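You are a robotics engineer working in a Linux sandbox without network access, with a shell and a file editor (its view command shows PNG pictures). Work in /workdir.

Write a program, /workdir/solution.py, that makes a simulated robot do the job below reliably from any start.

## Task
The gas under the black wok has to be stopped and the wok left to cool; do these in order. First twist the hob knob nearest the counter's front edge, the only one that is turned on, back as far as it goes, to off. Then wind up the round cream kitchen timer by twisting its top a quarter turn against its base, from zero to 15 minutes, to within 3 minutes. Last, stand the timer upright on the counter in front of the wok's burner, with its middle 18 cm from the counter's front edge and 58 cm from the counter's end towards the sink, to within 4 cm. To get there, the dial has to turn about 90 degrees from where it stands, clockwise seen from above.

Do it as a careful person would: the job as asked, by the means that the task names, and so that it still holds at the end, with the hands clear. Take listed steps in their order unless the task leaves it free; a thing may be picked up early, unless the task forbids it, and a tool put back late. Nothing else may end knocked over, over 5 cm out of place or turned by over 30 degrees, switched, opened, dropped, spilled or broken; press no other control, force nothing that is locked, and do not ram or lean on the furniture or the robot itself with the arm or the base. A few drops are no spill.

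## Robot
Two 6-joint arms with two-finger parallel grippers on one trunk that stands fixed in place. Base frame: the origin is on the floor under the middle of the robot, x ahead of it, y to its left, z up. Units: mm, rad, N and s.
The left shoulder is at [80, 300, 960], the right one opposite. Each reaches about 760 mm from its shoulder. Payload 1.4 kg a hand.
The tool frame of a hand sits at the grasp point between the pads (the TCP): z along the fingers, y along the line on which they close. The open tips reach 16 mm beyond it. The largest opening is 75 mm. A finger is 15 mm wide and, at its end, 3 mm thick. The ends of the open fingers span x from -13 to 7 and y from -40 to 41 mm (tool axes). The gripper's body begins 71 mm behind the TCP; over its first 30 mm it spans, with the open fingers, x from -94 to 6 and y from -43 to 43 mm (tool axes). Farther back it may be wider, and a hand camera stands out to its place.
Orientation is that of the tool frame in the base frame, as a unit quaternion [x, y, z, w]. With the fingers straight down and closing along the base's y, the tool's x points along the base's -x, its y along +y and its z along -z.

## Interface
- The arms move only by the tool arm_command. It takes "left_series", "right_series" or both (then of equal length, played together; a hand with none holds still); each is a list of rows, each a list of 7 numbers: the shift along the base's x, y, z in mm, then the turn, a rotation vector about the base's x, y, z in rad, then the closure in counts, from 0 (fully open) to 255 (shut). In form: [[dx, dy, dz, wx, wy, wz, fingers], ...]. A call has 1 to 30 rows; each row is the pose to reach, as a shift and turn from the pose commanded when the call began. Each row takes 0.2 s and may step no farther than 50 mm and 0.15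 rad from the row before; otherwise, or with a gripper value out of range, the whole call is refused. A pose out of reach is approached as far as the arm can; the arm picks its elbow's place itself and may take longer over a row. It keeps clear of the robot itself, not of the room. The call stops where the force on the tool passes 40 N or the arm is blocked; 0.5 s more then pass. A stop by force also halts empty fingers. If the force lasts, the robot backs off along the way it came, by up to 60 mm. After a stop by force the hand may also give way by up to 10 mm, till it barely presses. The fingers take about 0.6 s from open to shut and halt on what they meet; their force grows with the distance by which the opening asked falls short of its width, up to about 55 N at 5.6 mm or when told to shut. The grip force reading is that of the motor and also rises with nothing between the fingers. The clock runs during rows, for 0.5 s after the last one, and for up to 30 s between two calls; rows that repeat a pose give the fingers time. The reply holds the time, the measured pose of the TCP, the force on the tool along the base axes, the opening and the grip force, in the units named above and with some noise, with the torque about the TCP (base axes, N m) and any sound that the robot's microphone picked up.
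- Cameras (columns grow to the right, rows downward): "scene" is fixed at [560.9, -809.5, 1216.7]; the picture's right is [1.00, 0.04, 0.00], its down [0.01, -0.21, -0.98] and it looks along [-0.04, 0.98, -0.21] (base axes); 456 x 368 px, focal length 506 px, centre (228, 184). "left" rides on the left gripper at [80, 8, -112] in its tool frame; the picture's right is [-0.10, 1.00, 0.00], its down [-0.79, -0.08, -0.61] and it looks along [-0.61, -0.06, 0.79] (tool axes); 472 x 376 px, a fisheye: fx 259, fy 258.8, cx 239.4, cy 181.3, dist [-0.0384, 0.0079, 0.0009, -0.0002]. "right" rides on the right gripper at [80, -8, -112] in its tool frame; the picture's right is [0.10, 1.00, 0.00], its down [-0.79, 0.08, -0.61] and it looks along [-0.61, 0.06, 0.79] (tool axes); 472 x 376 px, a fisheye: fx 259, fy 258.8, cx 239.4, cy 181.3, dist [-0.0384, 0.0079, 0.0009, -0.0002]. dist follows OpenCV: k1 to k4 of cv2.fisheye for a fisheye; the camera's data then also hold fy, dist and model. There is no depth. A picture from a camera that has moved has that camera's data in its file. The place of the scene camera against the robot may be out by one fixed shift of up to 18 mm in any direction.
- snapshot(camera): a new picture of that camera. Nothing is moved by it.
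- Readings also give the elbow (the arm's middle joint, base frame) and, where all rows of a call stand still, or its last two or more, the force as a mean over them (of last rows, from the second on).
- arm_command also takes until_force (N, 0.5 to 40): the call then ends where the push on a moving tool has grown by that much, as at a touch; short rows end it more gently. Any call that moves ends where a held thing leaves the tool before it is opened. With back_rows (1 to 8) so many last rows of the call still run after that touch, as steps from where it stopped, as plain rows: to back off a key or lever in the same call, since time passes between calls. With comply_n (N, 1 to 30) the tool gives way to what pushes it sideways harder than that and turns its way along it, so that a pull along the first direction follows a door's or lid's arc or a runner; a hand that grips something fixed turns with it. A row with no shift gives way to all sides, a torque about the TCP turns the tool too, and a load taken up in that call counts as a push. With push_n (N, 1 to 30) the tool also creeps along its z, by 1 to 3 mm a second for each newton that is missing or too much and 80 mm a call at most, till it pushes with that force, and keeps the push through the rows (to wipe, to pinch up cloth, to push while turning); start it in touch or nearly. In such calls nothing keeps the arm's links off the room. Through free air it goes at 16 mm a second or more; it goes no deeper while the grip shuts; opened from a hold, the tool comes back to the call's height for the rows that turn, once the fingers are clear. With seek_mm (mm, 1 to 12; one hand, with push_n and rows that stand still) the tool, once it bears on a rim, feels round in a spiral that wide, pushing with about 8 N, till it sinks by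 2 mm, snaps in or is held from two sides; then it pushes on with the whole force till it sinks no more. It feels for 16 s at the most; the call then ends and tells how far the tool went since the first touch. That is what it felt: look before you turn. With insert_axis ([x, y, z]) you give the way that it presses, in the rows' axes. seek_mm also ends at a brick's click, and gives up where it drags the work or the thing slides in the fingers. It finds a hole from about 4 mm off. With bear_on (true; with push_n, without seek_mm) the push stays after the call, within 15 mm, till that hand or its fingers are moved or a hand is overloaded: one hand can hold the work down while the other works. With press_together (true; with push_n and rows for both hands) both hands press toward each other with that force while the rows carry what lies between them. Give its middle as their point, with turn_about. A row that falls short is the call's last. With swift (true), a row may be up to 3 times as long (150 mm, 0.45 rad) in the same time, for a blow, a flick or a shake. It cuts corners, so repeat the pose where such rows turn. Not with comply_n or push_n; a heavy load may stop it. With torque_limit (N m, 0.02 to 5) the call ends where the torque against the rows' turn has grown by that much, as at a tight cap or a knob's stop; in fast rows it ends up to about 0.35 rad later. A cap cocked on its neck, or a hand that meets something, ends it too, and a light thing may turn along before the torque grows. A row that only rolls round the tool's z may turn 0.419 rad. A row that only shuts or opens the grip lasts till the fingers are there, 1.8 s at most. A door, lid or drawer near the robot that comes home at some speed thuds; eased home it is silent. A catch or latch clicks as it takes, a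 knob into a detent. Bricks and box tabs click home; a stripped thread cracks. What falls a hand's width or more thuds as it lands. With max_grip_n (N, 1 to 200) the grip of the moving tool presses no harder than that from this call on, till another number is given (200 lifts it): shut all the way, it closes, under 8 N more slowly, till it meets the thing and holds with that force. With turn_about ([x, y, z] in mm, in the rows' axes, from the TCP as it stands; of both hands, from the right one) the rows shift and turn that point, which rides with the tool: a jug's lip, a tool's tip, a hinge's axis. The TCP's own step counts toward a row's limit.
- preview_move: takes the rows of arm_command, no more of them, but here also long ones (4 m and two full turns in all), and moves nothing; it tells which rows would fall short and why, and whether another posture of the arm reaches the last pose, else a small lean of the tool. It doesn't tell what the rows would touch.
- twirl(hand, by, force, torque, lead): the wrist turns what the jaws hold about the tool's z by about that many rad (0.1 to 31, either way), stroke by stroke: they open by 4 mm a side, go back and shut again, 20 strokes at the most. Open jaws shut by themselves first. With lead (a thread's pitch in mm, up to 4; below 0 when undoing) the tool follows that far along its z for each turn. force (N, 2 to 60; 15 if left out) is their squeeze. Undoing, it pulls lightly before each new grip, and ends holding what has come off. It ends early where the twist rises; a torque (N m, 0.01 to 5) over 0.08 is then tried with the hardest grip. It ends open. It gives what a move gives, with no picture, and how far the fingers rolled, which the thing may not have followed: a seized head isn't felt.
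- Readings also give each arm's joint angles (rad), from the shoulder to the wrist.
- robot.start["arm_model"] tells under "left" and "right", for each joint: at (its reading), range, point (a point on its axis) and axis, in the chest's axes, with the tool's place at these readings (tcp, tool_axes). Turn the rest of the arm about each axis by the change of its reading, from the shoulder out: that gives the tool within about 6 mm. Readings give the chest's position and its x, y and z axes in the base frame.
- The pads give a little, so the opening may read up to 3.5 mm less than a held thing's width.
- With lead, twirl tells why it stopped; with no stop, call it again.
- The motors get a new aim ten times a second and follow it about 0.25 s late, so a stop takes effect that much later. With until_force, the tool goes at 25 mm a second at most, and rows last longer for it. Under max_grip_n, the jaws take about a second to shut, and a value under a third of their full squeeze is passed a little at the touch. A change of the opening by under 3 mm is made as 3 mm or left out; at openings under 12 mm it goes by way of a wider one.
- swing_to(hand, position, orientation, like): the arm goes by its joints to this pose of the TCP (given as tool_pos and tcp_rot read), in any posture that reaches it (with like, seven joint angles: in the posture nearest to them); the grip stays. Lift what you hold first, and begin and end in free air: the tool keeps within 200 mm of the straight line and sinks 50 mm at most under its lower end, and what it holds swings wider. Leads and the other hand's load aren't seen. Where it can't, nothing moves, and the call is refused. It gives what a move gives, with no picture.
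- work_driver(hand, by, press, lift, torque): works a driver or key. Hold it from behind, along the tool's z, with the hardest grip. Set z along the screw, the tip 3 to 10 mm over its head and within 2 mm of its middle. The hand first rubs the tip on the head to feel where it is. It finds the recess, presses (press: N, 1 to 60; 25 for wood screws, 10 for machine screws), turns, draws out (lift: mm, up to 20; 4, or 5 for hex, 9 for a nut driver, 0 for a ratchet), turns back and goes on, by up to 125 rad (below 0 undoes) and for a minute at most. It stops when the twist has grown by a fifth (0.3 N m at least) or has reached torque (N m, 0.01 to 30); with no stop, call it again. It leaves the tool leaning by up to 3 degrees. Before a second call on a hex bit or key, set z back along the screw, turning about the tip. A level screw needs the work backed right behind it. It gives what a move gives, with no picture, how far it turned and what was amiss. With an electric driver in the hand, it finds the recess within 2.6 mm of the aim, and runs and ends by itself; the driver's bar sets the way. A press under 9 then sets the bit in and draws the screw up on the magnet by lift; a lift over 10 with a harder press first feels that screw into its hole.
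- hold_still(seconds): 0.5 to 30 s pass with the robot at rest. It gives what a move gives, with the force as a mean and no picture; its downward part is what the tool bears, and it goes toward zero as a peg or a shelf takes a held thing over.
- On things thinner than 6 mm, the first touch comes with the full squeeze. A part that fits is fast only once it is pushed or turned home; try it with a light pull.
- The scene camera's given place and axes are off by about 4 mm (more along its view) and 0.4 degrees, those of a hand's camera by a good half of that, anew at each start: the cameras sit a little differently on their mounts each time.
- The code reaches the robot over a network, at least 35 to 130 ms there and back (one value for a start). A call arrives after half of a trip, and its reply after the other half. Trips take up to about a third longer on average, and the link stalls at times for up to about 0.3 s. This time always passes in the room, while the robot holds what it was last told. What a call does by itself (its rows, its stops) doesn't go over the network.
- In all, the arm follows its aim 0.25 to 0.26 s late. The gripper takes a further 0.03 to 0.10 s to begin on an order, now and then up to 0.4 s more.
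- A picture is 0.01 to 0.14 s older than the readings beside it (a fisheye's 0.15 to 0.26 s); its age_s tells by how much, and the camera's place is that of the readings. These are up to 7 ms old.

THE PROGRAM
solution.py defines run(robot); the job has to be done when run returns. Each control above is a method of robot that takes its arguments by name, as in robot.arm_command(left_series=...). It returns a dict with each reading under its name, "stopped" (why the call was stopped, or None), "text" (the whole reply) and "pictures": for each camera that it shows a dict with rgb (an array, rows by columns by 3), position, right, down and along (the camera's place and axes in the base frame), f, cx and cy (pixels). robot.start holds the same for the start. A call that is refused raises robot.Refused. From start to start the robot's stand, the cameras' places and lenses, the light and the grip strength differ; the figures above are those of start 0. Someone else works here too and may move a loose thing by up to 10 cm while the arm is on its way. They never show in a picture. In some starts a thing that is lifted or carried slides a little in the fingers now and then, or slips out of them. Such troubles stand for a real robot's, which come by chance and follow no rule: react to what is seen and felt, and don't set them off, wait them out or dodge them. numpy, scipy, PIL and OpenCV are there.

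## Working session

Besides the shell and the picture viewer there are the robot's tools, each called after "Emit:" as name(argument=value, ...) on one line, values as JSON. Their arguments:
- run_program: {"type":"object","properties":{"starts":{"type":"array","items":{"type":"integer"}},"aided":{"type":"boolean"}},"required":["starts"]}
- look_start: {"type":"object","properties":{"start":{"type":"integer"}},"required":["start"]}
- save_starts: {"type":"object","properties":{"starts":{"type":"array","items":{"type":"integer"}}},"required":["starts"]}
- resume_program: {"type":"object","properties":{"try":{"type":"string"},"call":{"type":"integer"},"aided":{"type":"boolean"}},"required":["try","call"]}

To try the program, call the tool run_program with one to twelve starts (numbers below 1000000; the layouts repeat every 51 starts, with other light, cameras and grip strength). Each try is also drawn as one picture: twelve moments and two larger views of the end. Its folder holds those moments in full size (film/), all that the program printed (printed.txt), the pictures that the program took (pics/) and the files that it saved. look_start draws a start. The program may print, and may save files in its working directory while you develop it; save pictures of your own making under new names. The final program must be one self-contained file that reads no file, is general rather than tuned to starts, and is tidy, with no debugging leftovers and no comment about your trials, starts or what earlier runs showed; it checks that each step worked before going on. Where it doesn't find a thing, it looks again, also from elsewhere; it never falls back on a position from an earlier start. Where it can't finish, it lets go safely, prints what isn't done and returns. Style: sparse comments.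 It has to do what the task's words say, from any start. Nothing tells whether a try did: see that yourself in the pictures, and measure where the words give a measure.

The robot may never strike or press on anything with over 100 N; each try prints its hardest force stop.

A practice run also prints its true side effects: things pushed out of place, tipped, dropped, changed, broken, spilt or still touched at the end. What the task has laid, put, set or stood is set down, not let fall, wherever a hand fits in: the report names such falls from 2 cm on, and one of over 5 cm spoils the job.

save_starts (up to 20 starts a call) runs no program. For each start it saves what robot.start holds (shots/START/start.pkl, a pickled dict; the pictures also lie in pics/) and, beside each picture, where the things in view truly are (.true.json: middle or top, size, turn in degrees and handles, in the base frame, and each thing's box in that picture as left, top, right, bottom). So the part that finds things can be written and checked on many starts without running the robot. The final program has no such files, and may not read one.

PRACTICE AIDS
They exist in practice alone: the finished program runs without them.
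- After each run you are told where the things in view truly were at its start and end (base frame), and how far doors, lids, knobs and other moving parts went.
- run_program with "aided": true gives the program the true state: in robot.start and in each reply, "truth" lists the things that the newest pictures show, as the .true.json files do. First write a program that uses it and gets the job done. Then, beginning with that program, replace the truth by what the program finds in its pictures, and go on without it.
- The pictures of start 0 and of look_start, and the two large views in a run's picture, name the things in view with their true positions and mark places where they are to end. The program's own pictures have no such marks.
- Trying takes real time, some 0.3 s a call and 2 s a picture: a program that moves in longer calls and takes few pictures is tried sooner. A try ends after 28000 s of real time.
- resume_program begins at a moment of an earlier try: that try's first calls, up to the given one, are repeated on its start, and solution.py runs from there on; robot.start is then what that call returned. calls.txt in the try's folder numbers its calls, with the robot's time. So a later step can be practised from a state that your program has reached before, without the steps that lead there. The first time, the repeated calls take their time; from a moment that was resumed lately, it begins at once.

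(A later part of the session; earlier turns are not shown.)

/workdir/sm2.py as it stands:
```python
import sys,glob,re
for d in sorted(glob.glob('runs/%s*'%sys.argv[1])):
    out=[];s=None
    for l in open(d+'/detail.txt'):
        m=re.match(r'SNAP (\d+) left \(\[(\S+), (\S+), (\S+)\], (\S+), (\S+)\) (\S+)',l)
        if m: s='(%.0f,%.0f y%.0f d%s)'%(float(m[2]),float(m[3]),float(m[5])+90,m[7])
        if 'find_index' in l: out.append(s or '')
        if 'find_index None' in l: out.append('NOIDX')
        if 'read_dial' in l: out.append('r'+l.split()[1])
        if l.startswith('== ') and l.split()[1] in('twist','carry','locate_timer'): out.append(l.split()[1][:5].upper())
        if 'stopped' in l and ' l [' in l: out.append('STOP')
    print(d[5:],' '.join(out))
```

```bash
cd /workdir && python3 sm2.py 022; grep -h HOOK runs/022_start123/detail.txt; grep -A14 "HOOK topnear" runs/022_start116/detail.txt | cut -c1-330; grep -A200 "HOOK topnear" runs/022_start123/detail.txt | grep -v "skew" | cut -c1-170 | head -n 150
```

```text
022_start116 LOCAT LOCAT (490,0 y0 d0.0) r1.5 CARRY (389,233 y31 d0.0) r2.0 TWIST LOCAT (389,233 y31 d0.0) r1.5 TWIST STOP LOCAT (403,224 y-14 d15.7) r16.5 TWIST (406,219 y-19 d91.2) r91.5 CARRY (486,229 y-19 d89.7) r90.5
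022_start122 LOCAT LOCAT (490,-50 y0 d0.0) r1.5 CARRY LOCAT (502,-80 y-13 d0.2) r2.5 CARRY (406,174 y-12 d0.3) r1.0 TWIST LOCAT (406,174 y-12 d0.3) r1.0 TWIST LOCAT (398,167 y-14 d5.4) r6.0 TWIST (401,166 y-17 d93.6) r94.0 CARRY (497,173 y-17 d92.5) r93.0
022_start123 LOCAT (490,0 y0 d0.0) r1.5 CARRY LOCAT (489,14 y5 d1.0) r2.0 CARRY (390,229 y5 d1.0) r1.5 TWIST LOCAT (390,229 y5 d1.0) r2.0 TWIST LOCAT (386,221 y36 d1.0) NOIDX TWIST (384,214 y117 d0.9) NOIDX TWIST (382,206 y198 d0.7) NOIDX TWIST (379,201 y-81 d0.7) NOIDX TWIST (379,198 y1 d0.7) r2.0 CARRY (400,223 y1 d0.7) r1.5 TWIST (404,222 y1 d96.9) r97.5 CARRY (490,224 y-1 d93.4) r94.0
022_start124 LOCAT LOCAT (490,-50 y0 d0.0) r1.0 CARRY LOCAT (487,-54 y0 d0.0) r1.5 CARRY (403,175 y-1 d0.0) r1.0 TWIST LOCAT (403,175 y-1 d0.0) r1.0 TWIST LOCAT (402,175 y0 d23.0) r24.5 TWIST (406,171 y-2 d92.7) r94.0 CARRY (497,174 y1 d92.3) r93.0
022_start125 LOCAT (490,0 y0 d0.0) r1.5 CARRY LOCAT (481,-22 y-15 d20.4) r23.5 CARRY (395,232 y-13 d20.9) r22.0 TWIST LOCAT (395,232 y-13 d18.7) r19.5 TWIST LOCAT (393,234 y-11 d15.3) r16.0 TWIST (404,222 y-38 d68.7) r68.5 TWIST (408,219 y-40 d94.8) r94.5 CARRY (490,232 y-41 d92.6) r92.0
022_start126 LOCAT LOCAT (490,-50 y0 d0.0) r0.5 CARRY (398,180 y-9 d4.9) r6.0 TWIST LOCAT (398,180 y-9 d3.0) r4.0 TWIST LOCAT (409,155 y-6 d2.4) r3.5 TWIST (411,155 y-9 d92.1) r93.5 CARRY (495,171 y-9 d90.8) r91.5
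== HOOK far [39.5  8.9  0. ]
== HOOK mid [-27.2  34.8   0. ]
== HOOK near [ 40.  -12.9   0. ]
== HOOK top [50.  -6.9  0. ]
== HOOK topnear [-10.3  45.4   0. ]
== HOOK topnear [-15.1   0.6   0. ]
  t179 l [-17.7  -0.6 -28.5] [-0.2 -0.2 -0.2] 0 -> [377.6, 232.2, 964.8] F [4.0, -0.9, 1.5] w 74.6 
  t180 l [-3.6  0.5  0.8] [0.5 0.  0.3] 0 -> [374.5, 231.8, 964.0] F [5.6, 0.1, 2.8] w 74.6 
  t182 l [0 0 0] [0. 0. 0.] 255 -> [373.9, 232.0, 963.9] F [1.0, 0.3, 0.8] w 60.5 
  t185 l [ -0.  -0. -52.] [0. 0. 0.] 255 -> [371.7, 233.4, 958.4] F [-1.4, -0.5, 26.0] w 60.5 
  t188 l [0. 0. 0.] [  2.6  -0.8 -97.5] 255 -> [380.7, 234.3, 923.6] F [0.6, -0.2, 0.4] w 63.1 stopped in row 16 (left hand): the force on the tool passed its limit at 40 N (the readings are from after the stop); the commanded pose is now the measured one stops so far: 1, the hardest at 40 N
  t190 l [0 0 0] [0. 0. 0.] 0 -> [382.0, 235.8, 924.2] F [1.4, -0.7, 1.6] w 74.8  stops so far: 1, the hardest at 40 N
  t192 l [-24.7   5.6 105.8] [0. 0. 0.] 0 -> [356.6, 240.6, 1022.9] F [0.6, -0.3, -1.7] w 74.8  stops so far: 1, the hardest at 40 N
== locate_timer
  t194 l [ 23.4 -50.6 107.1] [-18.2 -21.4 -19.7] 0 -> [378.5, 188.5, 1131.3] F [-0.9, -0.2, -2.4] w 74.8  stops so far: 1, the hardest at 40 N
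SNAP 26 left ([403.0, 224.0, 922.0], -104.0, 0) 16.6 0.3
    skew [ 1.   0.  -0.5]
    search 0.71 [ 336.9 -229.6  879.1] | 0.64 [ 305.8 -118.   928.8] | 0.64 [ 305.7 -114.5  930.9] | 0.61 [ 332.3 -177.5  906.5]
  t197 l [-48.5  61.5 -41.3] [ 1.3  1.1 34.8] 0 -> [330.5, 248.2, 1094.6] F [1.1, 0.2, 2.9] w 74.8  stops so far: 1, the hardest at 40 N
SNAP 27 left ([403.0, 224.0, 922.0], -104.0, 0) 16.4 0.3
== HOOK topnear [-10.3  45.4   0. ]
  t183 l [-13.5  44.9 -29.2] [-0.5  0.5 -0.5] 0 -> [395.4, 260.1, 974.6] F [3.4, -3.4, 7.2] w 74.9 
  t184 l [-11.8  15.6 -11.3] [3.8 3.1 0.6] 0 -> [394.3, 265.9, 973.4] F [-0.6, -2.1, 8.2] w 74.9 
  t186 l [-10.7   9.8 -10.1] [ 3.4  3.4 -0. ] 0 -> [393.4, 266.3, 972.9] F [2.3, -3.4, 15.8] w 74.9 
  t187 l [0 0 0] [0. 0. 0.] 255 -> [362.1, 299.2, 942.3] F [-3.6, -0.7, -1.1] w 0.0 
  t189 l [0 0 0] [0. 0. 0.] 0 -> [360.4, 302.2, 943.3] F [-0.8, 0.6, -0.1] w 74.9 
  t191 l [ -0.9 -22.   86.7] [0. 0. 0.] 0 -> [359.7, 282.3, 1019.8] F [-2.8, 1.7, -2.3] w 74.9  left hand out of reach, approached as far as the arm can: row 6 (row 6: jo
== locate_timer
  t194 l [ 20.3 -92.3 110.2] [-15.1 -32.9 -80.6] 0 -> [381.5, 189.2, 1125.2] F [-2.6, -0.4, -3.4] w 74.9 
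SNAP 30 left ([386.0, 221.0, 922.0], -54.0, 0) 1.4 0.7
    search 0.76 [ 338.3 -219.6  878.3] | 0.71 [ 606.  -213.7  905.4] | 0.68 [ 491.8 -225.3  880.4] | 0.67 [ 338.8 -162.3  906.5]
  t197 l [-51.5  60.8 -35.2] [ 1.1  0.8 34.7] 0 -> [329.9, 250.6, 1094.5] F [1.9, -0.1, 2.7] w 74.9 
SNAP 31 left ([386.0, 221.0, 922.0], -54.0, 0) 1.1 0.7
    search 1.85 [391.8 223.1 901.8] | 1.85 [390.8 223.3 902.7] | 0.67 [543.1 264.5 862.5] | 0.53 [ 471.3 -200.4  888.6]
== face_timer
  t199 l [-30.2  -7.7 -68.1] [-0.9 -5.6 -2.5] 0 -> [299.1, 243.8, 1027.3] F [2.5, 0.2, 4.0] w 74.9 
SNAP 32 left ([386.0, 221.0, 922.0], -54.0, 0) 1.0 0.7
    search 1.79 [395.4 220.6 900.3] | 1.77 [395.7 220.4 899.7] | 1.16 [375.5 224.1 911.5] | 0.46 [388.8 231.  904.1]
  t202 l [ 43.9 -11.4 -44.8] [ 0.2 -0.1 -0.2] 0 -> [342.7, 231.1, 985.6] F [-0.6, 0.5, 1.6] w 74.9 
  t202 l [ 0.3  1.3 -3.1] [ 0.1  0.2 -0.2] 0 -> [343.1, 231.7, 982.8] F [0.2, -0.4, 1.8] w 74.9 
SNAP 33 left ([386.0, 221.0, 922.0], -54.0, 0) 1.0 0.7
    search 2.10 [392.9 221.  903.2] | 1.65 [396.9 221.5 901.9] | 0.43 [386.2 213.1 906.4] | 0.33 [390.7 222.8 871.9]
    find_index None
== twist 80 -15
  t205 l [ 50.2 -10.6  34.6] [ 12.5  21.  -39.7] 0 -> [393.4, 222.3, 1013.2] F [-4.6, -0.3, -2.9] w 74.9 
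  t206 l [-0.1 -1.2  4.2] [-0.5  0.1 -0.1] 0 -> [393.1, 221.7, 1018.9] F [-5.2, 1.2, -3.1] w 74.9 
SNAP 34 left ([386.0, 221.0, 922.0], -54.0, 0) 1.0 0.7
    search 1.51 [388.9 219.6 902.2] | 0.58 [389.5 207.4 887.2] | 0.26 [396.7 206.3 905. ] | 0.15 [365.1 243.9 935.8]
  t208 l [ -2.7  -1.6 -26.6] [ 9.4  7.6 -0.5] 0 -> [390.6, 219.1, 992.2] F [-3.1, 0.9, -1.2] w 74.9 
SNAP 35 left ([386.0, 221.0, 922.0], -54.0, 0) 1.0 0.7
    search 1.15 [388.1 218.6 902.1] | 0.60 [394.6 214.1 888.5] | 0.20 [373.9 232.9 912.7] | 0.17 [409.4 198.7 909.8]
  t210 l [ -1.8   0.  -29. ] [ 1.  -0.2  0.3] 0 -> [391.0, 218.7, 964.1] F [0.5, -0.7, 0.7] w 74.9 
  t211 l [-2.2  0.4 -0.9] [ 0.1 -0.2  0. ] 0 -> [387.8, 219.5, 958.0] F [3.9, -0.3, 1.1] w 74.9 
  t212 l [ 1.  -0.4  5.2] [-0.2 -0.7  0. ] 0 -> [387.6, 220.2, 960.7] F [1.4, 2.3, -2.3] w 74.9 
  t213 l [0 0 0] [0. 0. 0.] 255 -> [388.2, 219.3, 962.2] F [6.1, -1.9, 0.1] w 60.7 
  t214 l [ 0.  0. 15.] [0. 0. 0.] 255 -> [387.4, 219.7, 973.8] F [-1.5, 0.6, -4.0] w 60.7 
  t219 l [0. 0. 0.] [ 1.4 -2.2 82. ] 255 -> [385.5, 217.2, 976.0] F [-3.6, 0.9, -4.5] w 60.7 
  t220 l [ -0.  -0. -21.] [0. 0. 0.] 255 -> [387.3, 217.4, 961.9] F [3.6, -0.8, 3.6] w 60.7 
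  t222 l [0 0 0] [0. 0. 0.] 0 -> [387.1, 216.9, 962.0] F [0.7, -0.3, 0.1] w 74.9 
  t224 l [ 0.  0. 50.] [  5.4 -10.1  -0.4] 0 -> [387.4, 218.5, 1005.3] F [-0.1, 0.2, -2.2] w 74.9 
== face_timer
  t226 l [-89.4  21.7  22.5] [  1.8 -23.5 -42.5] 0 -> [298.0, 241.8, 1032.4] F [1.8, -0.8, 2.1] w 74.9 
  t227 l [ 0.  -1.6 -4.6] [ 0.7  0.6 -0.5] 0 -> [298.4, 240.3, 1029.1] F [0.9, -0.4, 1.2] w 74.9 
SNAP 36 left ([384.0, 214.0, 922.0], 27.0, 0) 0.9 0.7
    search 1.76 [392.1 213.2 902.6] | 1.63 [387.3 214.8 905.3] | 0.69 [369.4 224.1 915.8] | 0.49 [379.1 222.4 910.2]
  t229 l [ 42.2 -13.4 -44.4] [ 0.2  0.4 -0. ] 0 -> [341.5, 226.2, 985.9] F [-0.7, 0.5, 2.8] w 74.9 
SNAP 37 left ([384.0, 214.0, 922.0], 27.0, 0) 0.9 0.7
    search 2.17 [392.6 212.2 902.3] | 2.16 [391.8 212.1 902.6] | 1.28 [393.1 209.  901.9] | 0.36 [384.4 215.  902.6]
    find_index None
== twist 80 -15
  t232 l [ 50.6 -13.   31.5] [ 12.3  20.1 -39.1] 0 -> [391.1, 214.2, 1015.3] F [-4.1, 0.8, -3.4] w 74.9 
  t233 l [ 1.  -1.   2.1] [-0.5  0.1 -0.4] 0 -> [391.9, 213.4, 1017.3] F [-3.3, 0.1, -2.5] w 74.9 
SNAP 38 left ([384.0, 214.0, 922.0], 27.0, 0) 0.9 0.7
    search 1.56 [387.3 211.5 900.9] | 1.29 [386.6 209.9 899.9] | 0.29 [382.3 219.4 888.5] | 0.20 [390.7 201.4 912.4]
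  t234 l [ -3.   -1.3 -25.9] [ 9.7  7.2 -0.3] 0 -> [388.9, 211.4, 992.2] F [-2.9, 1.3, -2.0] w 74.9 
SNAP 39 left ([384.0, 214.0, 922.0], 27.0, 0) 0.9 0.7
    search 1.07 [386.6 211.2 901.7] | 1.06 [386.9 210.8 900.9] | 0.34 [411.7 188.1 887.3] | 0.32 [364.3 229.9 912.3]
  t236 l [ -1.6   0.1 -29.6] [ 0.4 -0.3  0.5] 0 -> [388.0, 211.3, 961.4] F [2.4, 0.6, 1.0] w 74.9 
  t238 l [0 0 0] [0. 0. 0.] 255 -> [387.7, 211.5, 960.0] F [1.3, 0.0, -0.2] w 60.5 
  t240 l [ 0.  0. 15.] [0. 0. 0.] 255 -> [385.9, 210.6, 970.8] F [-2.4, 2.2, -4.2] w 60.5 
  t244 l [0. 0. 0.] [ 1.4 -2.2 82. ] 255 -> [389.6, 208.8, 972.4] F [3.9, -1.1, -0.7] w 60.5 
  t245 l [ -0.  -0. -21.] [0. 0. 0.] 255 -> [387.0, 209.0, 959.5] F [4.6, -0.7, 5.9] w 60.5 
  t247 l [0 0 0] [0. 0. 0.] 0 -> [386.8, 208.6, 959.7] F [-1.2, 0.3, 0.5] w 74.9 
  t249 l [ 0.  0. 50.] [  5.1 -10.3  -0.3] 0 -> [386.7, 210.5, 1001.6] F [0.1, 0.9, -1.3] w 74.9 
== face_timer
  t251 l [-89.6  24.2  25.7] [  1.8 -23.8 -42.4] 0 -> [298.6, 233.8, 1031.8] F [1.0, -1.6, 2.1] w 74.9 
  t252 l [-1.5  0.9 -4.5] [ 0.7  0.8 -0.4] 0 -> [297.6, 234.1, 1029.6] F [-2.4, 0.7, 0.7] w 74.9 
  t253 l [-0.5  0.6 -2.3] [0.3 0.5 0.1] 0 -> [297.5, 234.9, 1028.6] F [-0.6, -0.4, 1.3] w 74.9 
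SNAP 40 left ([382.0, 206.0, 922.0], 108.0, 0) 0.7 0.7
    search 1.68 [388.9 205.9 903.6] | 1.36 [389.1 207.4 903.7] | 1.17 [371.5 210.7 914.1] | 0.38 [498.  177.5 874.1]
  t255 l [ 40.8 -14.3 -43.4] [-0.1  0.4  0. ] 0 -> [336.6, 220.4, 985.4] F [-0.1, 0.0, 1.9] w 74.9 
SNAP 41 left ([382.0, 206.0, 922.0], 108.0, 0) 0.7 0.7
    search 2.03 [388.2 204.5 903.4] | 1.81 [392.1 201.3 901.2] | 0.48 [384.6 206.5 873.1] | 0.26 [366.8 193.9 910. ]
    find_index None
== twist 80 -15
  t258 l [ 51.7 -14.8  32.9] [ 12.5  18.9 -39.4] 0 -> [387.7, 207.4, 1015.7] F [-6.0, 0.9, -3.7] w 74.9 
  t259 l [ 0.6 -1.8  2.6] [-0.2  0.2 -0.5] 0 -> [389.1, 206.2, 1018.1] F [-4.1, 1.0, -2.1] w 74.9 
SNAP 42 left ([382.0, 206.0, 922.0], 108.0, 0) 0.7 0.7
    search 1.69 [384.8 202.8 900.4] | 0.35 [363.2 228.1 933.7] | 0.10 [380.1 206.1 937.3] | 0.06 [363.2 186.6 877.8]
  t260 l [ -3.1  -2.5 -26.7] [ 9.6  6.5 -0.8] 0 -> [385.0, 202.8, 991.9] F [-4.5, 1.9, -3.6] w 74.9 
SNAP 43 left ([382.0, 206.0, 922.0], 108.0, 0) 0.7 0.7
    search 1.19 [385.  202.6 901.2] | 1.19 [384.7 202.2 900.9] | 0.25 [364.2 223.8 932.6] | 0.19 [394.4 186.9 919.6]
  t262 l [  0.3   0.2 -29.7] [ 0.5 -0.1  0.8] 0 -> [387.6, 201.9, 964.3] F [4.6, -0.1, 3.3] w 74.9 
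  t264 l [-2.3  1.1 -2.1] [0.3 0.2 0.1] 0 -> [385.3, 202.9, 959.8] F [0.0, -0.7, 0.6] w 74.9 
  t264 l [0.  0.1 2.4] [ 0.2 -0.3 -0.3] 0 -> [384.9, 203.9, 959.9] F [-1.9, 0.2, -2.0] w 74.9 
  t266 l [0 0 0] [0. 0. 0.] 255 -> [384.5, 204.0, 960.0] F [-1.5, 1.4, 0.1] w 60.7 
  t267 l [ 0.  0. 15.] [0. 0. 0.] 255 -> [382.1, 205.4, 970.2] F [-3.0, 2.3, -3.2] w 60.7 
  t271 l [0. 0. 0.] [ 1.4 -2.2 82. ] 255 -> [382.9, 203.5, 972.7] F [-2.7, 0.2, -3.6] w 60.7 
  t273 l [ -0.  -0. -21.] [0. 0. 0.] 255 -> [383.2, 202.8, 959.8] F [5.1, -1.7, 5.2] w 60.7 
  t274 l [0 0 0] [0. 0. 0.] 0 -> [383.1, 202.4, 960.0] F [-1.0, 0.3, -0.6] w 74.9 
  t276 l [ 0.  0. 50.] [  4.8 -10.4  -0.4] 0 -> [383.5, 204.2, 1000.9] F [2.1, 0.2, -1.2] w 74.9 
== face_timer
  t278 l [-87.8  24.3  26.1] [  0.4 -23.6 -42.3] 0 -> [297.9, 228.3, 1031.1] F [0.9, -1.7, 1.7] w 74.9 
  t279 l [-2.2  0.2 -4.1] [ 0.4  0.3 -0.6] 0 -> [295.6, 228.0, 1027.3] F [1.0, -1.0, 4.0] w 74.9 
SNAP 44 left ([379.0, 201.0, 922.0], -171.0, 0) 0.7 0.7
    search 1.76 [390.2 200.  901.2] | 1.43 [395.9 196.  897.6] | 0.48 [369.2 215.5 915.6] | 0.38 [330.8 204.2 929. ]
  t282 l [ 43.2 -12.8 -43.8] [0.3 0.1 0.1] 0 -> [338.2, 214.6, 984.7] F [0.2, -0.8, 2.1] w 74.9 
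SNAP 45 left ([379.0, 201.0, 922.0], -171.0, 0) 0.7 0.7
    search 2.10 [388.4 199.  902.7] | 2.07 [388.1 199.  902.5] | 0.94 [390.4 194.4 901.4] | 0.58 [383.9 201.8 872.5]
    find_index None
== twist 80 -15
  t284 l [ 50.3 -14.9  32.5] [ 13.4  19.8 -38.9] 0 -> [386.4, 201.7, 1016.2] F [-3.6, 0.5, -2.8] w 74.9 
  t285 l [ 2.1 -2.   1. ] [-0.5  0.4 -0.1] 0 -> [388.3, 199.7, 1016.3] F [-3.8, 0.8, -1.3] w 74.9 
SNAP 46 left ([379.0, 201.0, 922.0], -171.0, 0) 0.7 0.7
    search 1.51 [382.2 199.8 901.4] | 0.41 [364.6 222.3 929. ] | 0.38 [348.4 236.  902.2] | 0.24 [382.5 197.9 927.4]
  t287 l [ -4.    0.  -24.6] [10.2  6.4 -0.5] 0 -> [384.4, 198.2, 993.3] F [-0.8, 0.6, -0.4] w 74.9 
  t288 l [-0.1  1.5 -1.6] [ 0.4 -0.1  0.3] 0 -> [385.2, 198.4, 993.2] F [2.2, -0.3, 2.0] w 74.9 
  t289 l [-0.9  1.3 -1.5] [ 0.   0.2 -0.1] 0 -> [385.3, 198.9, 992.1] F [1.3, 0.6, 2.3] w 74.9 
SNAP 47 left ([379.0, 201.0, 922.0], -171.0, 0) 0.7 0.7
    search 1.09 [380.9 200.6 904. ] | 0.78 [387.5 194.2 888.6] | 0.16 [380.8 188.9 935. ] | 0.16 [396.6 177.8 913.2]
  t291 l [ -3.2   1.4 -27.9] [ 0.   0.2 -0.1] 0 -> [382.0, 201.7, 958.0] F [4.3, -2.0, 1.2] w 74.9 
  t292 l [ 0.1 -1.4  6.2] [-0.2 -0.9 -0.3] 0 -> [380.8, 201.4, 961.0] F [-0.2, -0.2, -0.5] w 74.9 
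  t293 l [ 1.3 -1.1  3.2] [-0.3 -0.6  0.1] 0 -> [381.8, 200.9, 963.7] F [0.0, 1.1, -1.4] w 74.9 
  t294 l [0 0 0] [0. 0. 0.] 255 -> [381.7, 200.8, 963.7] F [-0.3, -0.1, -0.5] w 60.5 
  t295 l [ 0.  0. 15.] [0. 0. 0.] 255 -> [381.7, 201.2, 977.4] F [-2.3, 0.6, -4.3] w 60.5 
  t299 l [0. 0. 0.] [ 1.4 -2.2 82. ] 255 -> [380.9, 199.5, 981.0] F [-2.2, 0.3, -2.7] w 60.5 
  t301 l [ -0.  -0. -21.] [0. 0. 0.] 255 -> [382.3, 200.0, 964.6] F [0.9, 0.0, -0.7] w 60.5 
  t302 l [0 0 0] [0. 0. 0.] 0 -> [382.4, 200.2, 964.5] F [0.7, 0.1, -0.6] w 74.4 
  t304 l [ 0.  0. 50.] [  4.7 -10.4  -0.5] 0 -> [381.5, 200.6, 1009.1] F [0.2, 0.3, -1.4] w 74.4 
== face_timer
  t306 l [-88.7  26.2  19.9] [ -0.5 -22.9 -42. ] 0 -> [293.9, 225.0, 1035.0] F [-0.1, -1.4, 1.9] w 74.4 
  t307 l [-1.1  1.8 -6. ] [ 0.7  0.7 -0.3] 0 -> [292.7, 227.8, 1029.3] F [0.1, -2.4, 1.7] w 74.4 
SNAP 48 left ([379.0, 198.0, 922.0], -89.0, 0) 0.7 0.7
    search 1.68 [389.3 198.9 902. ] | 1.45 [385.1 199.9 904.5] | 0.94 [358.6 207.2 920.1] | 0.38 [276.7 203.8 886.7]
  t309 l [ 44.6 -13.7 -44.6] [ 0.   0.1 -0.1] 0 -> [338.6, 214.4, 986.8] F [-0.9, -1.5, 1.8] w 74.4 
  t310 l [-1.3 -0.3 -2.1] [ 0.1  0.3 -0.1] 0 -> [338.3, 213.9, 984.8] F [0.0, -0.5, 2.8] w 74.4 
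SNAP 49 left ([379.0, 198.0, 922.0], -89.0, 0) 0.7 0.7
    search 2.07 [386.8 197.5 902.6] | 1.79 [388.4 195.3 901.5] | 1.31 [394.8 197.3 899.8] | 0.43 [381.4 200.3 873.7]
    find_index 182.13116994470155
    read_dial 2.0
== carry [400.1 223.4]
  t313 l [ 48.6 -15.8 -54.2] [ 0.3 -0.1  0.2] 0 -> [384.9, 198.3, 930.1] F [-0.2, 0.8, 1.5] w 74.4 
  t314 l [ 2.  -0.2  0.5] [ 0.1 -0.2  0.2] 0 -> [386.6, 198.2, 929.1] F [-1.6, 1.1, 0.5] w 74.4 
  t316 l [0 0 0] [0. 0. 0.] 255 -> [386.5, 198.1, 928.6] F [-2.4, 1.1, -0.2] w 60.7 
== ferry [400.1 223.4] 928.6
  t317 l [ 0.  0. 20.] [ 0.  -0.   0.2] 255 -> [380.3, 200.6, 934.6] F [0.9, 1.5, -3.5] w 60.7 
  t319 l [ 6.2 -2.5 14. ] [-1.  -2.8  0.1] 255 -> [384.7, 199.3, 946.8] F [0.3, 0.4, -4.6] w 60.7 
  t320 l [15.4 24.1 -3.2] [-0.5 -0.7 -0.2] 255 -> [399.7, 220.9, 950.0] F [-1.6, -0.7, -1.9] w 60.7 
  t321 l [0.4 2.5 0. ] [ 0.8  1.2 -0.3] 255 -> [400.6, 223.9, 948.9] F [-2.9, 0.9, -3.5] w 60.7 
== set_down 928.6
  t323 l [ -0.   -0.  -24.3] [0. 0. 0.] 255 -> [400.9, 223.6, 929.1] F [-0.5, -0.5, 0.3] w 60.7 
  t324 l [-0. -0. -8.] [0. 0. 0.] 255 -> [407.2, 222.4, 929.6] F [0.1, -0.7, 3.3] w 60.7 
  t325 l [0 0 0] [0. 0. 0.] 0 -> [407.0, 222.0, 929.7] F [0.6, 0.5, 0.4] w 74.9 
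  t328 l [-49.4  15.1  54.2] [0.2 2.1 0.2] 0 -> [360.6, 237.3, 976.3] F [-0.2, 0.2, -1.6] w 74.9 
== face_timer
  t328 l [-4.7 -4.3  7. ] [-0.4 -1.   4.9] 0 -> [357.0, 234.9, 985.7] F [-1.4, 1.4, -2.6] w 74.9 
  t329 l [-1.1 -1.9 -2.4] [0.1 0.4 0.4] 0 -> [356.1, 232.1, 985.6] F [0.6, 1.1, -0.7] w 74.9 
  t330 l [-0.2  0.9 -2.3] [0.  0.4 0.3] 0 -> [356.3, 232.6, 984.8] F [0.2, 0.9, 0.5] w 74.9 
SNAP 50 left ([400.0, 223.0, 922.0], -89.0, 0) 0.7 0.7
    search 2.09 [407.6 222.  903.3] | 2.08 [407.6 222.1 903.3] | 1.27 [418.2 216.4 898.4] | 0.33 [398.9 225.8 876.4]
```

```bash
cd /workdir && sed -n 1,45p main.py && echo ... && sed -n '/^class Hand/,$p' main.py
```

```text
"""Turn the gas off, wind the kitchen timer to 15 minutes and stand it in front of the wok.

The right hand works the knob, the left hand the timer. Both are steered by their own cameras:
the knob and the timer are found by fitting their known shapes, and fitted anew as a hand closes in.
Lengths are in mm, angles in degrees unless they are rotation vectors.
"""
from collections import namedtuple

import cv2
import numpy as np
from scipy import ndimage
from scipy.spatial.transform import Rotation

FROM_FRONT, FROM_END = 180, 580
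DIAL_AIM, DIAL_RANGE = 97, (80, 103)  # the dial runs back while the timer is being placed
HOB_THICKNESS = 6
SEAM, BAND_TOP = 34.5, 50.5
BASE_GRIP, TOP_GRIP = 28, 61  # heights of the hand over the timer's foot
PRESS_DOWN, EASE_UP = 52, -15  # how far the soft arm is sent below where it holds the timer
BOLD_TICKS = [2, 5, 6, 9, 10, 13, 14]  # the minute marks that stand out in each quarter of the dial
SIDE_ANGLES = np.arange(-62, 62.1, 0.5)
UP = np.array([0.0, 0.0, 1.0])

# The open gripper in the left hand's picture, in pixels from the centre; mirrored for the right.
GRIPPER = np.array([(90, 200), (135, 150), (182, 80), (158, 30), (118, -10), (72, -48), (56, -48),
                    (56, 72), (-14, 80), (-14, 104), (-48, 104), (-48, -36), (-76, -36), (-168, 72),
                    (-168, 88), (-120, 150), (-60, 200)])

# Poses to look from: place of the hand, heading, tilt.
RIGHT_LOOKOUTS = [((400, -280, 1120), 0, 35), ((420, -240, 1110), -8, 38), ((370, -310, 1130), 8, 42)]
EDGE_LOOKOUTS = [((440, 180, 1060), -65, 28), ((430, 215, 1060), -68, 33), ((420, 140, 1070), -70, 32)]
LEFT_LOOKOUTS = [((380, 190, 1130), -45, 40), ((330, 250, 1090), -10, 38), ((350, 100, 1110), -25, 42)]
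REST = {"left": ((330, 300, 1050), -10, 25), "right": ((300, -340, 1050), 0, 20)}


class Setback(Exception):
    """A step went wrong and may be tried again."""


class Unfinished(Exception):
    """The job cannot go on."""


def unit(v):
    return v / (np.linalg.norm(v, axis=-1, keepdims=True) + 1e-12)
...
class Hand:
    def __init__(self, robot, side):
        self.robot, self.side = robot, side
        self.yaw_axis = np.array([60.0, 300.0 if side == "left" else -300.0])
        self.closure = 0
        self.votes = np.zeros((33, 33, 33))
        self.skew = np.eye(3)  # from the tool's axes as read to its true ones
        self.note(robot.start)

    def note(self, reply):
        self.pos = np.array(reply[self.side + "_tool_pos"], float)
        self.rot = Rotation.from_quat(reply[self.side + "_tcp_rot"]).as_matrix()
        self.width = reply[self.side + "_grip_width"]

    def bearing(self, place):
        """Heading and distance of a place from this arm's root."""
        x, y = place[:2] - self.yaw_axis
        return np.degrees(np.arctan2(y, x)), np.hypot(x, y)

    def move(self, shift=(0, 0, 0), spin=(0, 0, 0), step=25, spin_step=0.12, **options):
        count = int(np.clip(np.ceil(max(np.linalg.norm(shift) / step, np.linalg.norm(spin) / spin_step)), 1, 29))
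        rows = [(np.r_[shift, spin] * min(i / count, 1)).tolist() + [self.closure] for i in range(1, count + 2)]
        reply = self.robot.arm_command(**{self.side + "_series": rows}, **options)
        self.note(reply)
        return reply["stopped"]

    def go(self, pos, rot, step=25, within=2.0):
        """The joints are soft, so what is still missing is asked for again."""
        for _ in range(3):
            stopped = self.move(pos - self.pos, Rotation.from_matrix(rot @ self.rot.T).as_rotvec(), step)
            miss = np.linalg.norm(pos - self.pos)
            if stopped or miss > 30:
                raise Setback(stopped or f"the {self.side} hand fell short of its aim")
            if miss < within:
                break

    def visit(self, place, heading, tilt):
        self.go(np.array(place, float), pointing(heading, tilt), 30, 15)

    def grip(self, closure, **options):
        self.closure = closure
        self.move(**options)

    def rise(self):
        """Let go and draw back from the counter."""
        self.grip(0)
        if self.pos[2] < 1015:
            self.move(-self.rot[:, 2] * min(110, (1030 - self.pos[2]) / max(-self.rot[2, 2], 0.3)), step=15)

    def look(self):
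        """A picture, with the camera's axes set right by the straight lines of the room."""
        view = View(self.robot.snapshot(camera=self.side)["pictures"][self.side], self.side)
        turns = np.radians(np.linspace(-8, 8, 33))
        self.votes = view.line_votes(turns) + 0.7 * ndimage.gaussian_filter(self.votes, 2)
        self.skew = turn(turns[np.array(np.unravel_index(self.votes.argmax(), self.votes.shape))])
        view.axes, view.pos = self.skew @ view.axes, self.pos + self.skew @ (view.pos - self.pos)
        return view

    def look_for(self, finder, lookouts):
        for lookout in lookouts:
            try:
                self.visit(*lookout)
            except Setback as setback:
                print("looking round:", setback)
                continue
            found = finder(self.look())
            if found is not None:
                return found
        return None

    def measure(self, finder, lookouts):
        """A length on which two views agree."""
        values = []
        for lookout in 2 * lookouts:
            value = self.look_for(finder, [lookout])
            if value is not None:
                for other in values:
                    if abs(value - other) < 15:
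                        return (value + other) / 2
                values.append(value)
        raise Unfinished("an edge of the counter was not found")

    def close_in(self, shape, foot, offset, rot, slack=25, step=15):
        """Go to an offset from a thing and look, until it is where it was thought to be."""
        for _ in range(3):
            self.go(foot + offset, rot, step)
            view = self.look()
            before, foot = foot, find_near(view, shape, foot, slack)
            if foot is None:
                raise Setback("it was lost from sight")
            if np.linalg.norm(foot - before) < 8:
                return (2 * foot + before) / 3, view
        return foot, view


class Job:
    def __init__(self, robot):
        self.left, self.right = Hand(robot, "left"), Hand(robot, "right")
        self.knob = self.timer = self.front = self.end = self.height = None
        self.dial = 0
        self.lookouts = LEFT_LOOKOUTS
        self.open_steps = ["turn the gas off", "wind the timer", "stand the timer in its place"]

    def work(self):
        for hand in (self.left, self.right):
            hand.go(np.r_[hand.pos[:2], 1030], pointing(0, 12), within=15)
        self.stop_gas()
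        self.measure_counter()
        self.set_timer()

    def stop_gas(self):
        hand = self.right
        for _ in range(4):
            try:
                if self.knob is None:
                    self.knob = hand.look_for(find_front_knob, RIGHT_LOOKOUTS)
                if self.knob is None:
                    raise Unfinished("no row of knobs is in sight")
                self.view_knob()
                turned = self.turn_knob()
                hand.rise()
                view = self.view_knob()
                if not flame_burns(view) and (abs(knob_pointer(view, self.knob)) < 14 or turned < 10):
                    self.open_steps.pop(0)
                    return
            except Setback as setback:
                print("knob:", setback)
                hand.rise()
                self.knob = None
        raise Unfinished("the knob could not be brought to its stop")

    def view_knob(self):
        self.right.visit(self.knob + [-170, -25, 150], 5, 34)
        view = self.right.look()
        self.knob = find_front_knob(view)
        if self.knob is None:
            raise Setback("it was lost from sight")
        return view

    def turn_knob(self):
        """Strokes anticlockwise until a fresh grip gains nothing more; returns the angle turned."""
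        hand, hold = self.right, 25 * UP
        rot = pointing(11, np.interp(hand.bearing(self.knob)[1], [600, 675], [45, 56]))
        for standoff in (90, 40, 0):
            self.knob, _ = hand.close_in(KNOB, self.knob, hold - standoff * rot[:, 2], rot)
        self.height = self.knob[2] - HOB_THICKNESS
        turned = 0
        for _ in range(12):
            hand.go(self.knob + hold, rot, 10, 3.5)
            hand.grip(255, max_grip_n=20)
            if not 30 < hand.width < 39:
                raise Setback("the fingers missed it")
            before = hand.rot
            stalled = hand.move(spin=np.radians(22) * UP, spin_step=0.053, torque_limit=0.25)
            gained = Rotation.from_matrix(hand.rot @ before.T).as_rotvec(degrees=True)[2]
            turned += gained
            hand.grip(0)
            if stalled and gained < 6:
                return turned
        raise Setback("no stop was felt")

    def measure_counter(self):
        def end(view):
            return find_border(view, 1, self.knob[0] + np.arange(-120, 200, 4), self.height)

        def front(view):
            return find_border(view, 0, view.pos[1] - np.arange(80, 330, 4), self.height)

        self.end = self.right.measure(end, RIGHT_LOOKOUTS)
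        self.right.visit(*REST["right"])
        self.front = self.left.measure(front, EDGE_LOOKOUTS)

    def locate_timer(self):
        def finder(view):
            fits = search(view, TIMER, [self.front, self.end, self.height - 25],
                          [self.front + 310, self.end + 750, self.height + 25], 12)
            return fits[0][1] if fits else None

        self.timer = self.left.look_for(finder, self.lookouts)
        self.lookouts = self.lookouts[1:] + self.lookouts[:1]
        if self.timer is None:
            self.timer = self.right.look_for(finder, RIGHT_LOOKOUTS)
            self.right.visit(*REST["right"])
        if self.timer is None:
            raise Unfinished("the timer is not in sight")

    def set_timer(self):
        """Look at the timer and do what it needs next, until it is both wound and in its place."""
        goal = np.array([self.front + FROM_FRONT, self.end + FROM_END])
        bench = goal - [90, 0]  # clear of the wok, and near enough for a grip from above
        for _ in range(16):
            try:
                if self.timer is None:
                    self.locate_timer()
                rot, reading = self.face_timer()
                placed = np.linalg.norm(self.timer[:2] - goal) < 15
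                wound = reading is not None and DIAL_RANGE[0] + (0 if placed else 4) < reading < DIAL_RANGE[1]
                self.open_steps = ["wind the timer"] * (not wound) + ["stand the timer in its place"]
                if wound and placed:
                    self.open_steps = []
                    return
                if wound:
                    self.carry(rot, goal)
                elif np.linalg.norm(self.timer[:2] - bench) > 28:
                    self.carry(rot, bench)
                elif reading is None:
                    self.twist(80, EASE_UP)
                else:
                    self.twist(reading - DIAL_AIM, PRESS_DOWN)
                    self.dial = DIAL_AIM
            except Setback as setback:
                print("timer:", setback)
                self.left.rise()
                self.timer = None
        raise Unfinished("too many tries with the timer")

    def face_timer(self):
        """Stop just short of the timer's base; returns the hand's axes and what the dial shows, if seen."""
        hand, hold = self.left, BASE_GRIP * UP
        heading, distance = hand.bearing(self.timer)
        rot = hand.skew.T @ pointing(heading, np.interp(distance, [400, 660], [45, 55]))
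        if np.linalg.norm(hand.pos - self.timer - hold + 75 * rot[:, 2]) > 45:
            self.timer, _ = hand.close_in(TIMER, self.timer, hold - 135 * rot[:, 2], rot, 120, 25)
        self.timer, view = hand.close_in(TIMER, self.timer, hold - 75 * rot[:, 2], rot)
        _, foot = refine(view, TIMER, self.timer)
        index = find_index(view, foot)
        if index is None:
            return rot, None
        self.dial = read_dial(view, foot, index, self.dial)
        return rot, self.dial

    def holding(self):
        return 57.5 < self.left.width < 65

    def check_hold(self):
        if not self.holding():
            raise Setback("it is not between the fingers")

    def carry(self, rot, place):
        hand, hold = self.left, BASE_GRIP * UP
        hand.go(self.timer + hold, rot, 10)
        hand.grip(255, max_grip_n=200)
        self.check_hold()
        start = hand.pos
        try:
            self.ferry(rot, place, start[2])
        finally:
            if self.holding() and not self.set_down(start[2]):
                self.ferry(rot, start[:2], start[2])
                self.set_down(start[2])
        self.check_hold()
        self.timer = hand.pos - hold
        hand.grip(0)
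        hand.go(self.timer + hold - 75 * rot[:, 2], rot, 12, 20)

    def ferry(self, rot, place, level):
        """Just clear of the counter, in short legs so that the height stays in check."""
        hand = self.left
        hand.go(np.r_[hand.pos[:2], level + 20], rot, 6, 9)
        legs = int(np.linalg.norm(place - hand.pos[:2]) / 60) + 1
        for stop in np.linspace(hand.pos[:2], place, legs + 1)[1:]:
            self.check_hold()
            hand.go(np.r_[stop, level + 15], rot, 15, 15)
        hand.go(np.r_[place, hand.pos[2]], rot, 15, 8)

    def set_down(self, level):
        """Lower the timer until it sinks no more. False if nothing is there to bear it."""
        hand = self.left
        aim = min(level - 4, hand.pos[2] - 10)
        hand.move((aim - hand.pos[2]) * UP, step=5)
        for _ in range(5):
            above, aim = hand.pos[2], aim - 8
            hand.move(-8 * UP, step=4)
            if not self.holding() or above - hand.pos[2] < 3:
                if hand.pos[2] - aim > 22:
                    hand.move((hand.pos[2] - aim - 14) * UP, step=6)
                return True
        return False

    def twist(self, angle, press):
        """Turn the timer's top from above: pressed down its base stays, eased up it turns along."""
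        hand = self.left
        heading = hand.bearing(self.timer)[0] - angle / 2
        self.timer, _ = hand.close_in(TIMER, self.timer, 115 * UP, hand.skew.T @ pointing(heading, 22), 30)
        rot = hand.skew.T @ pointing(heading, 10)
        self.timer, _ = hand.close_in(TIMER, self.timer, 90 * UP, rot, 20)
        hand.go(self.timer + TOP_GRIP * UP, rot, 8)
        hand.grip(255, max_grip_n=200)
        self.check_hold()
        spin = np.radians(angle + 2 * np.sign(angle)) * hand.skew.T @ UP
        if (hand.move(-press * UP, step=6) or hand.move(spin=spin, spin_step=0.085)
                or hand.move((press - 6) * UP, step=6)):
            raise Setback("the twist was cut short")
        hand.grip(0)
        hand.move(50 * UP, -0.2 * hand.rot[:, 1], 10)

    def withdraw(self):
        for hand in (self.left, self.right):
            hand.rise()
            try:
                hand.visit(*REST[hand.side])
            except Setback as setback:
                print(setback)


def run(robot):
    job = Job(robot)
    try:
        job.work()
    except (Unfinished, Setback, robot.Refused) as problem:
        print(f"Stopped: {problem}. Not done: {', '.join(job.open_steps)}.")
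    job.withdraw()
    if not job.open_steps:
        print(f"Gas off; the timer stands in its place and shows {job.dial / 6:.1f} minutes.")
```

```bash
cd /workdir && sed -i 's/"""Lower the timer until it sinks no more. False if nothing is there to bear it."""/"""Lower the timer until it sinks no more, then ease off. False if nothing is there to bear it."""/' main.py && cp main.py solution.py && awk 'length>120' solution.py; python3 -m pyflakes solution.py 2>&1 | head; python3 -c "import solution" && md5sum solution.py
```

```text
python3.13: No module named pyflakes
5607744a1bd7b625a575d22f50ee8f53  solution.py
```

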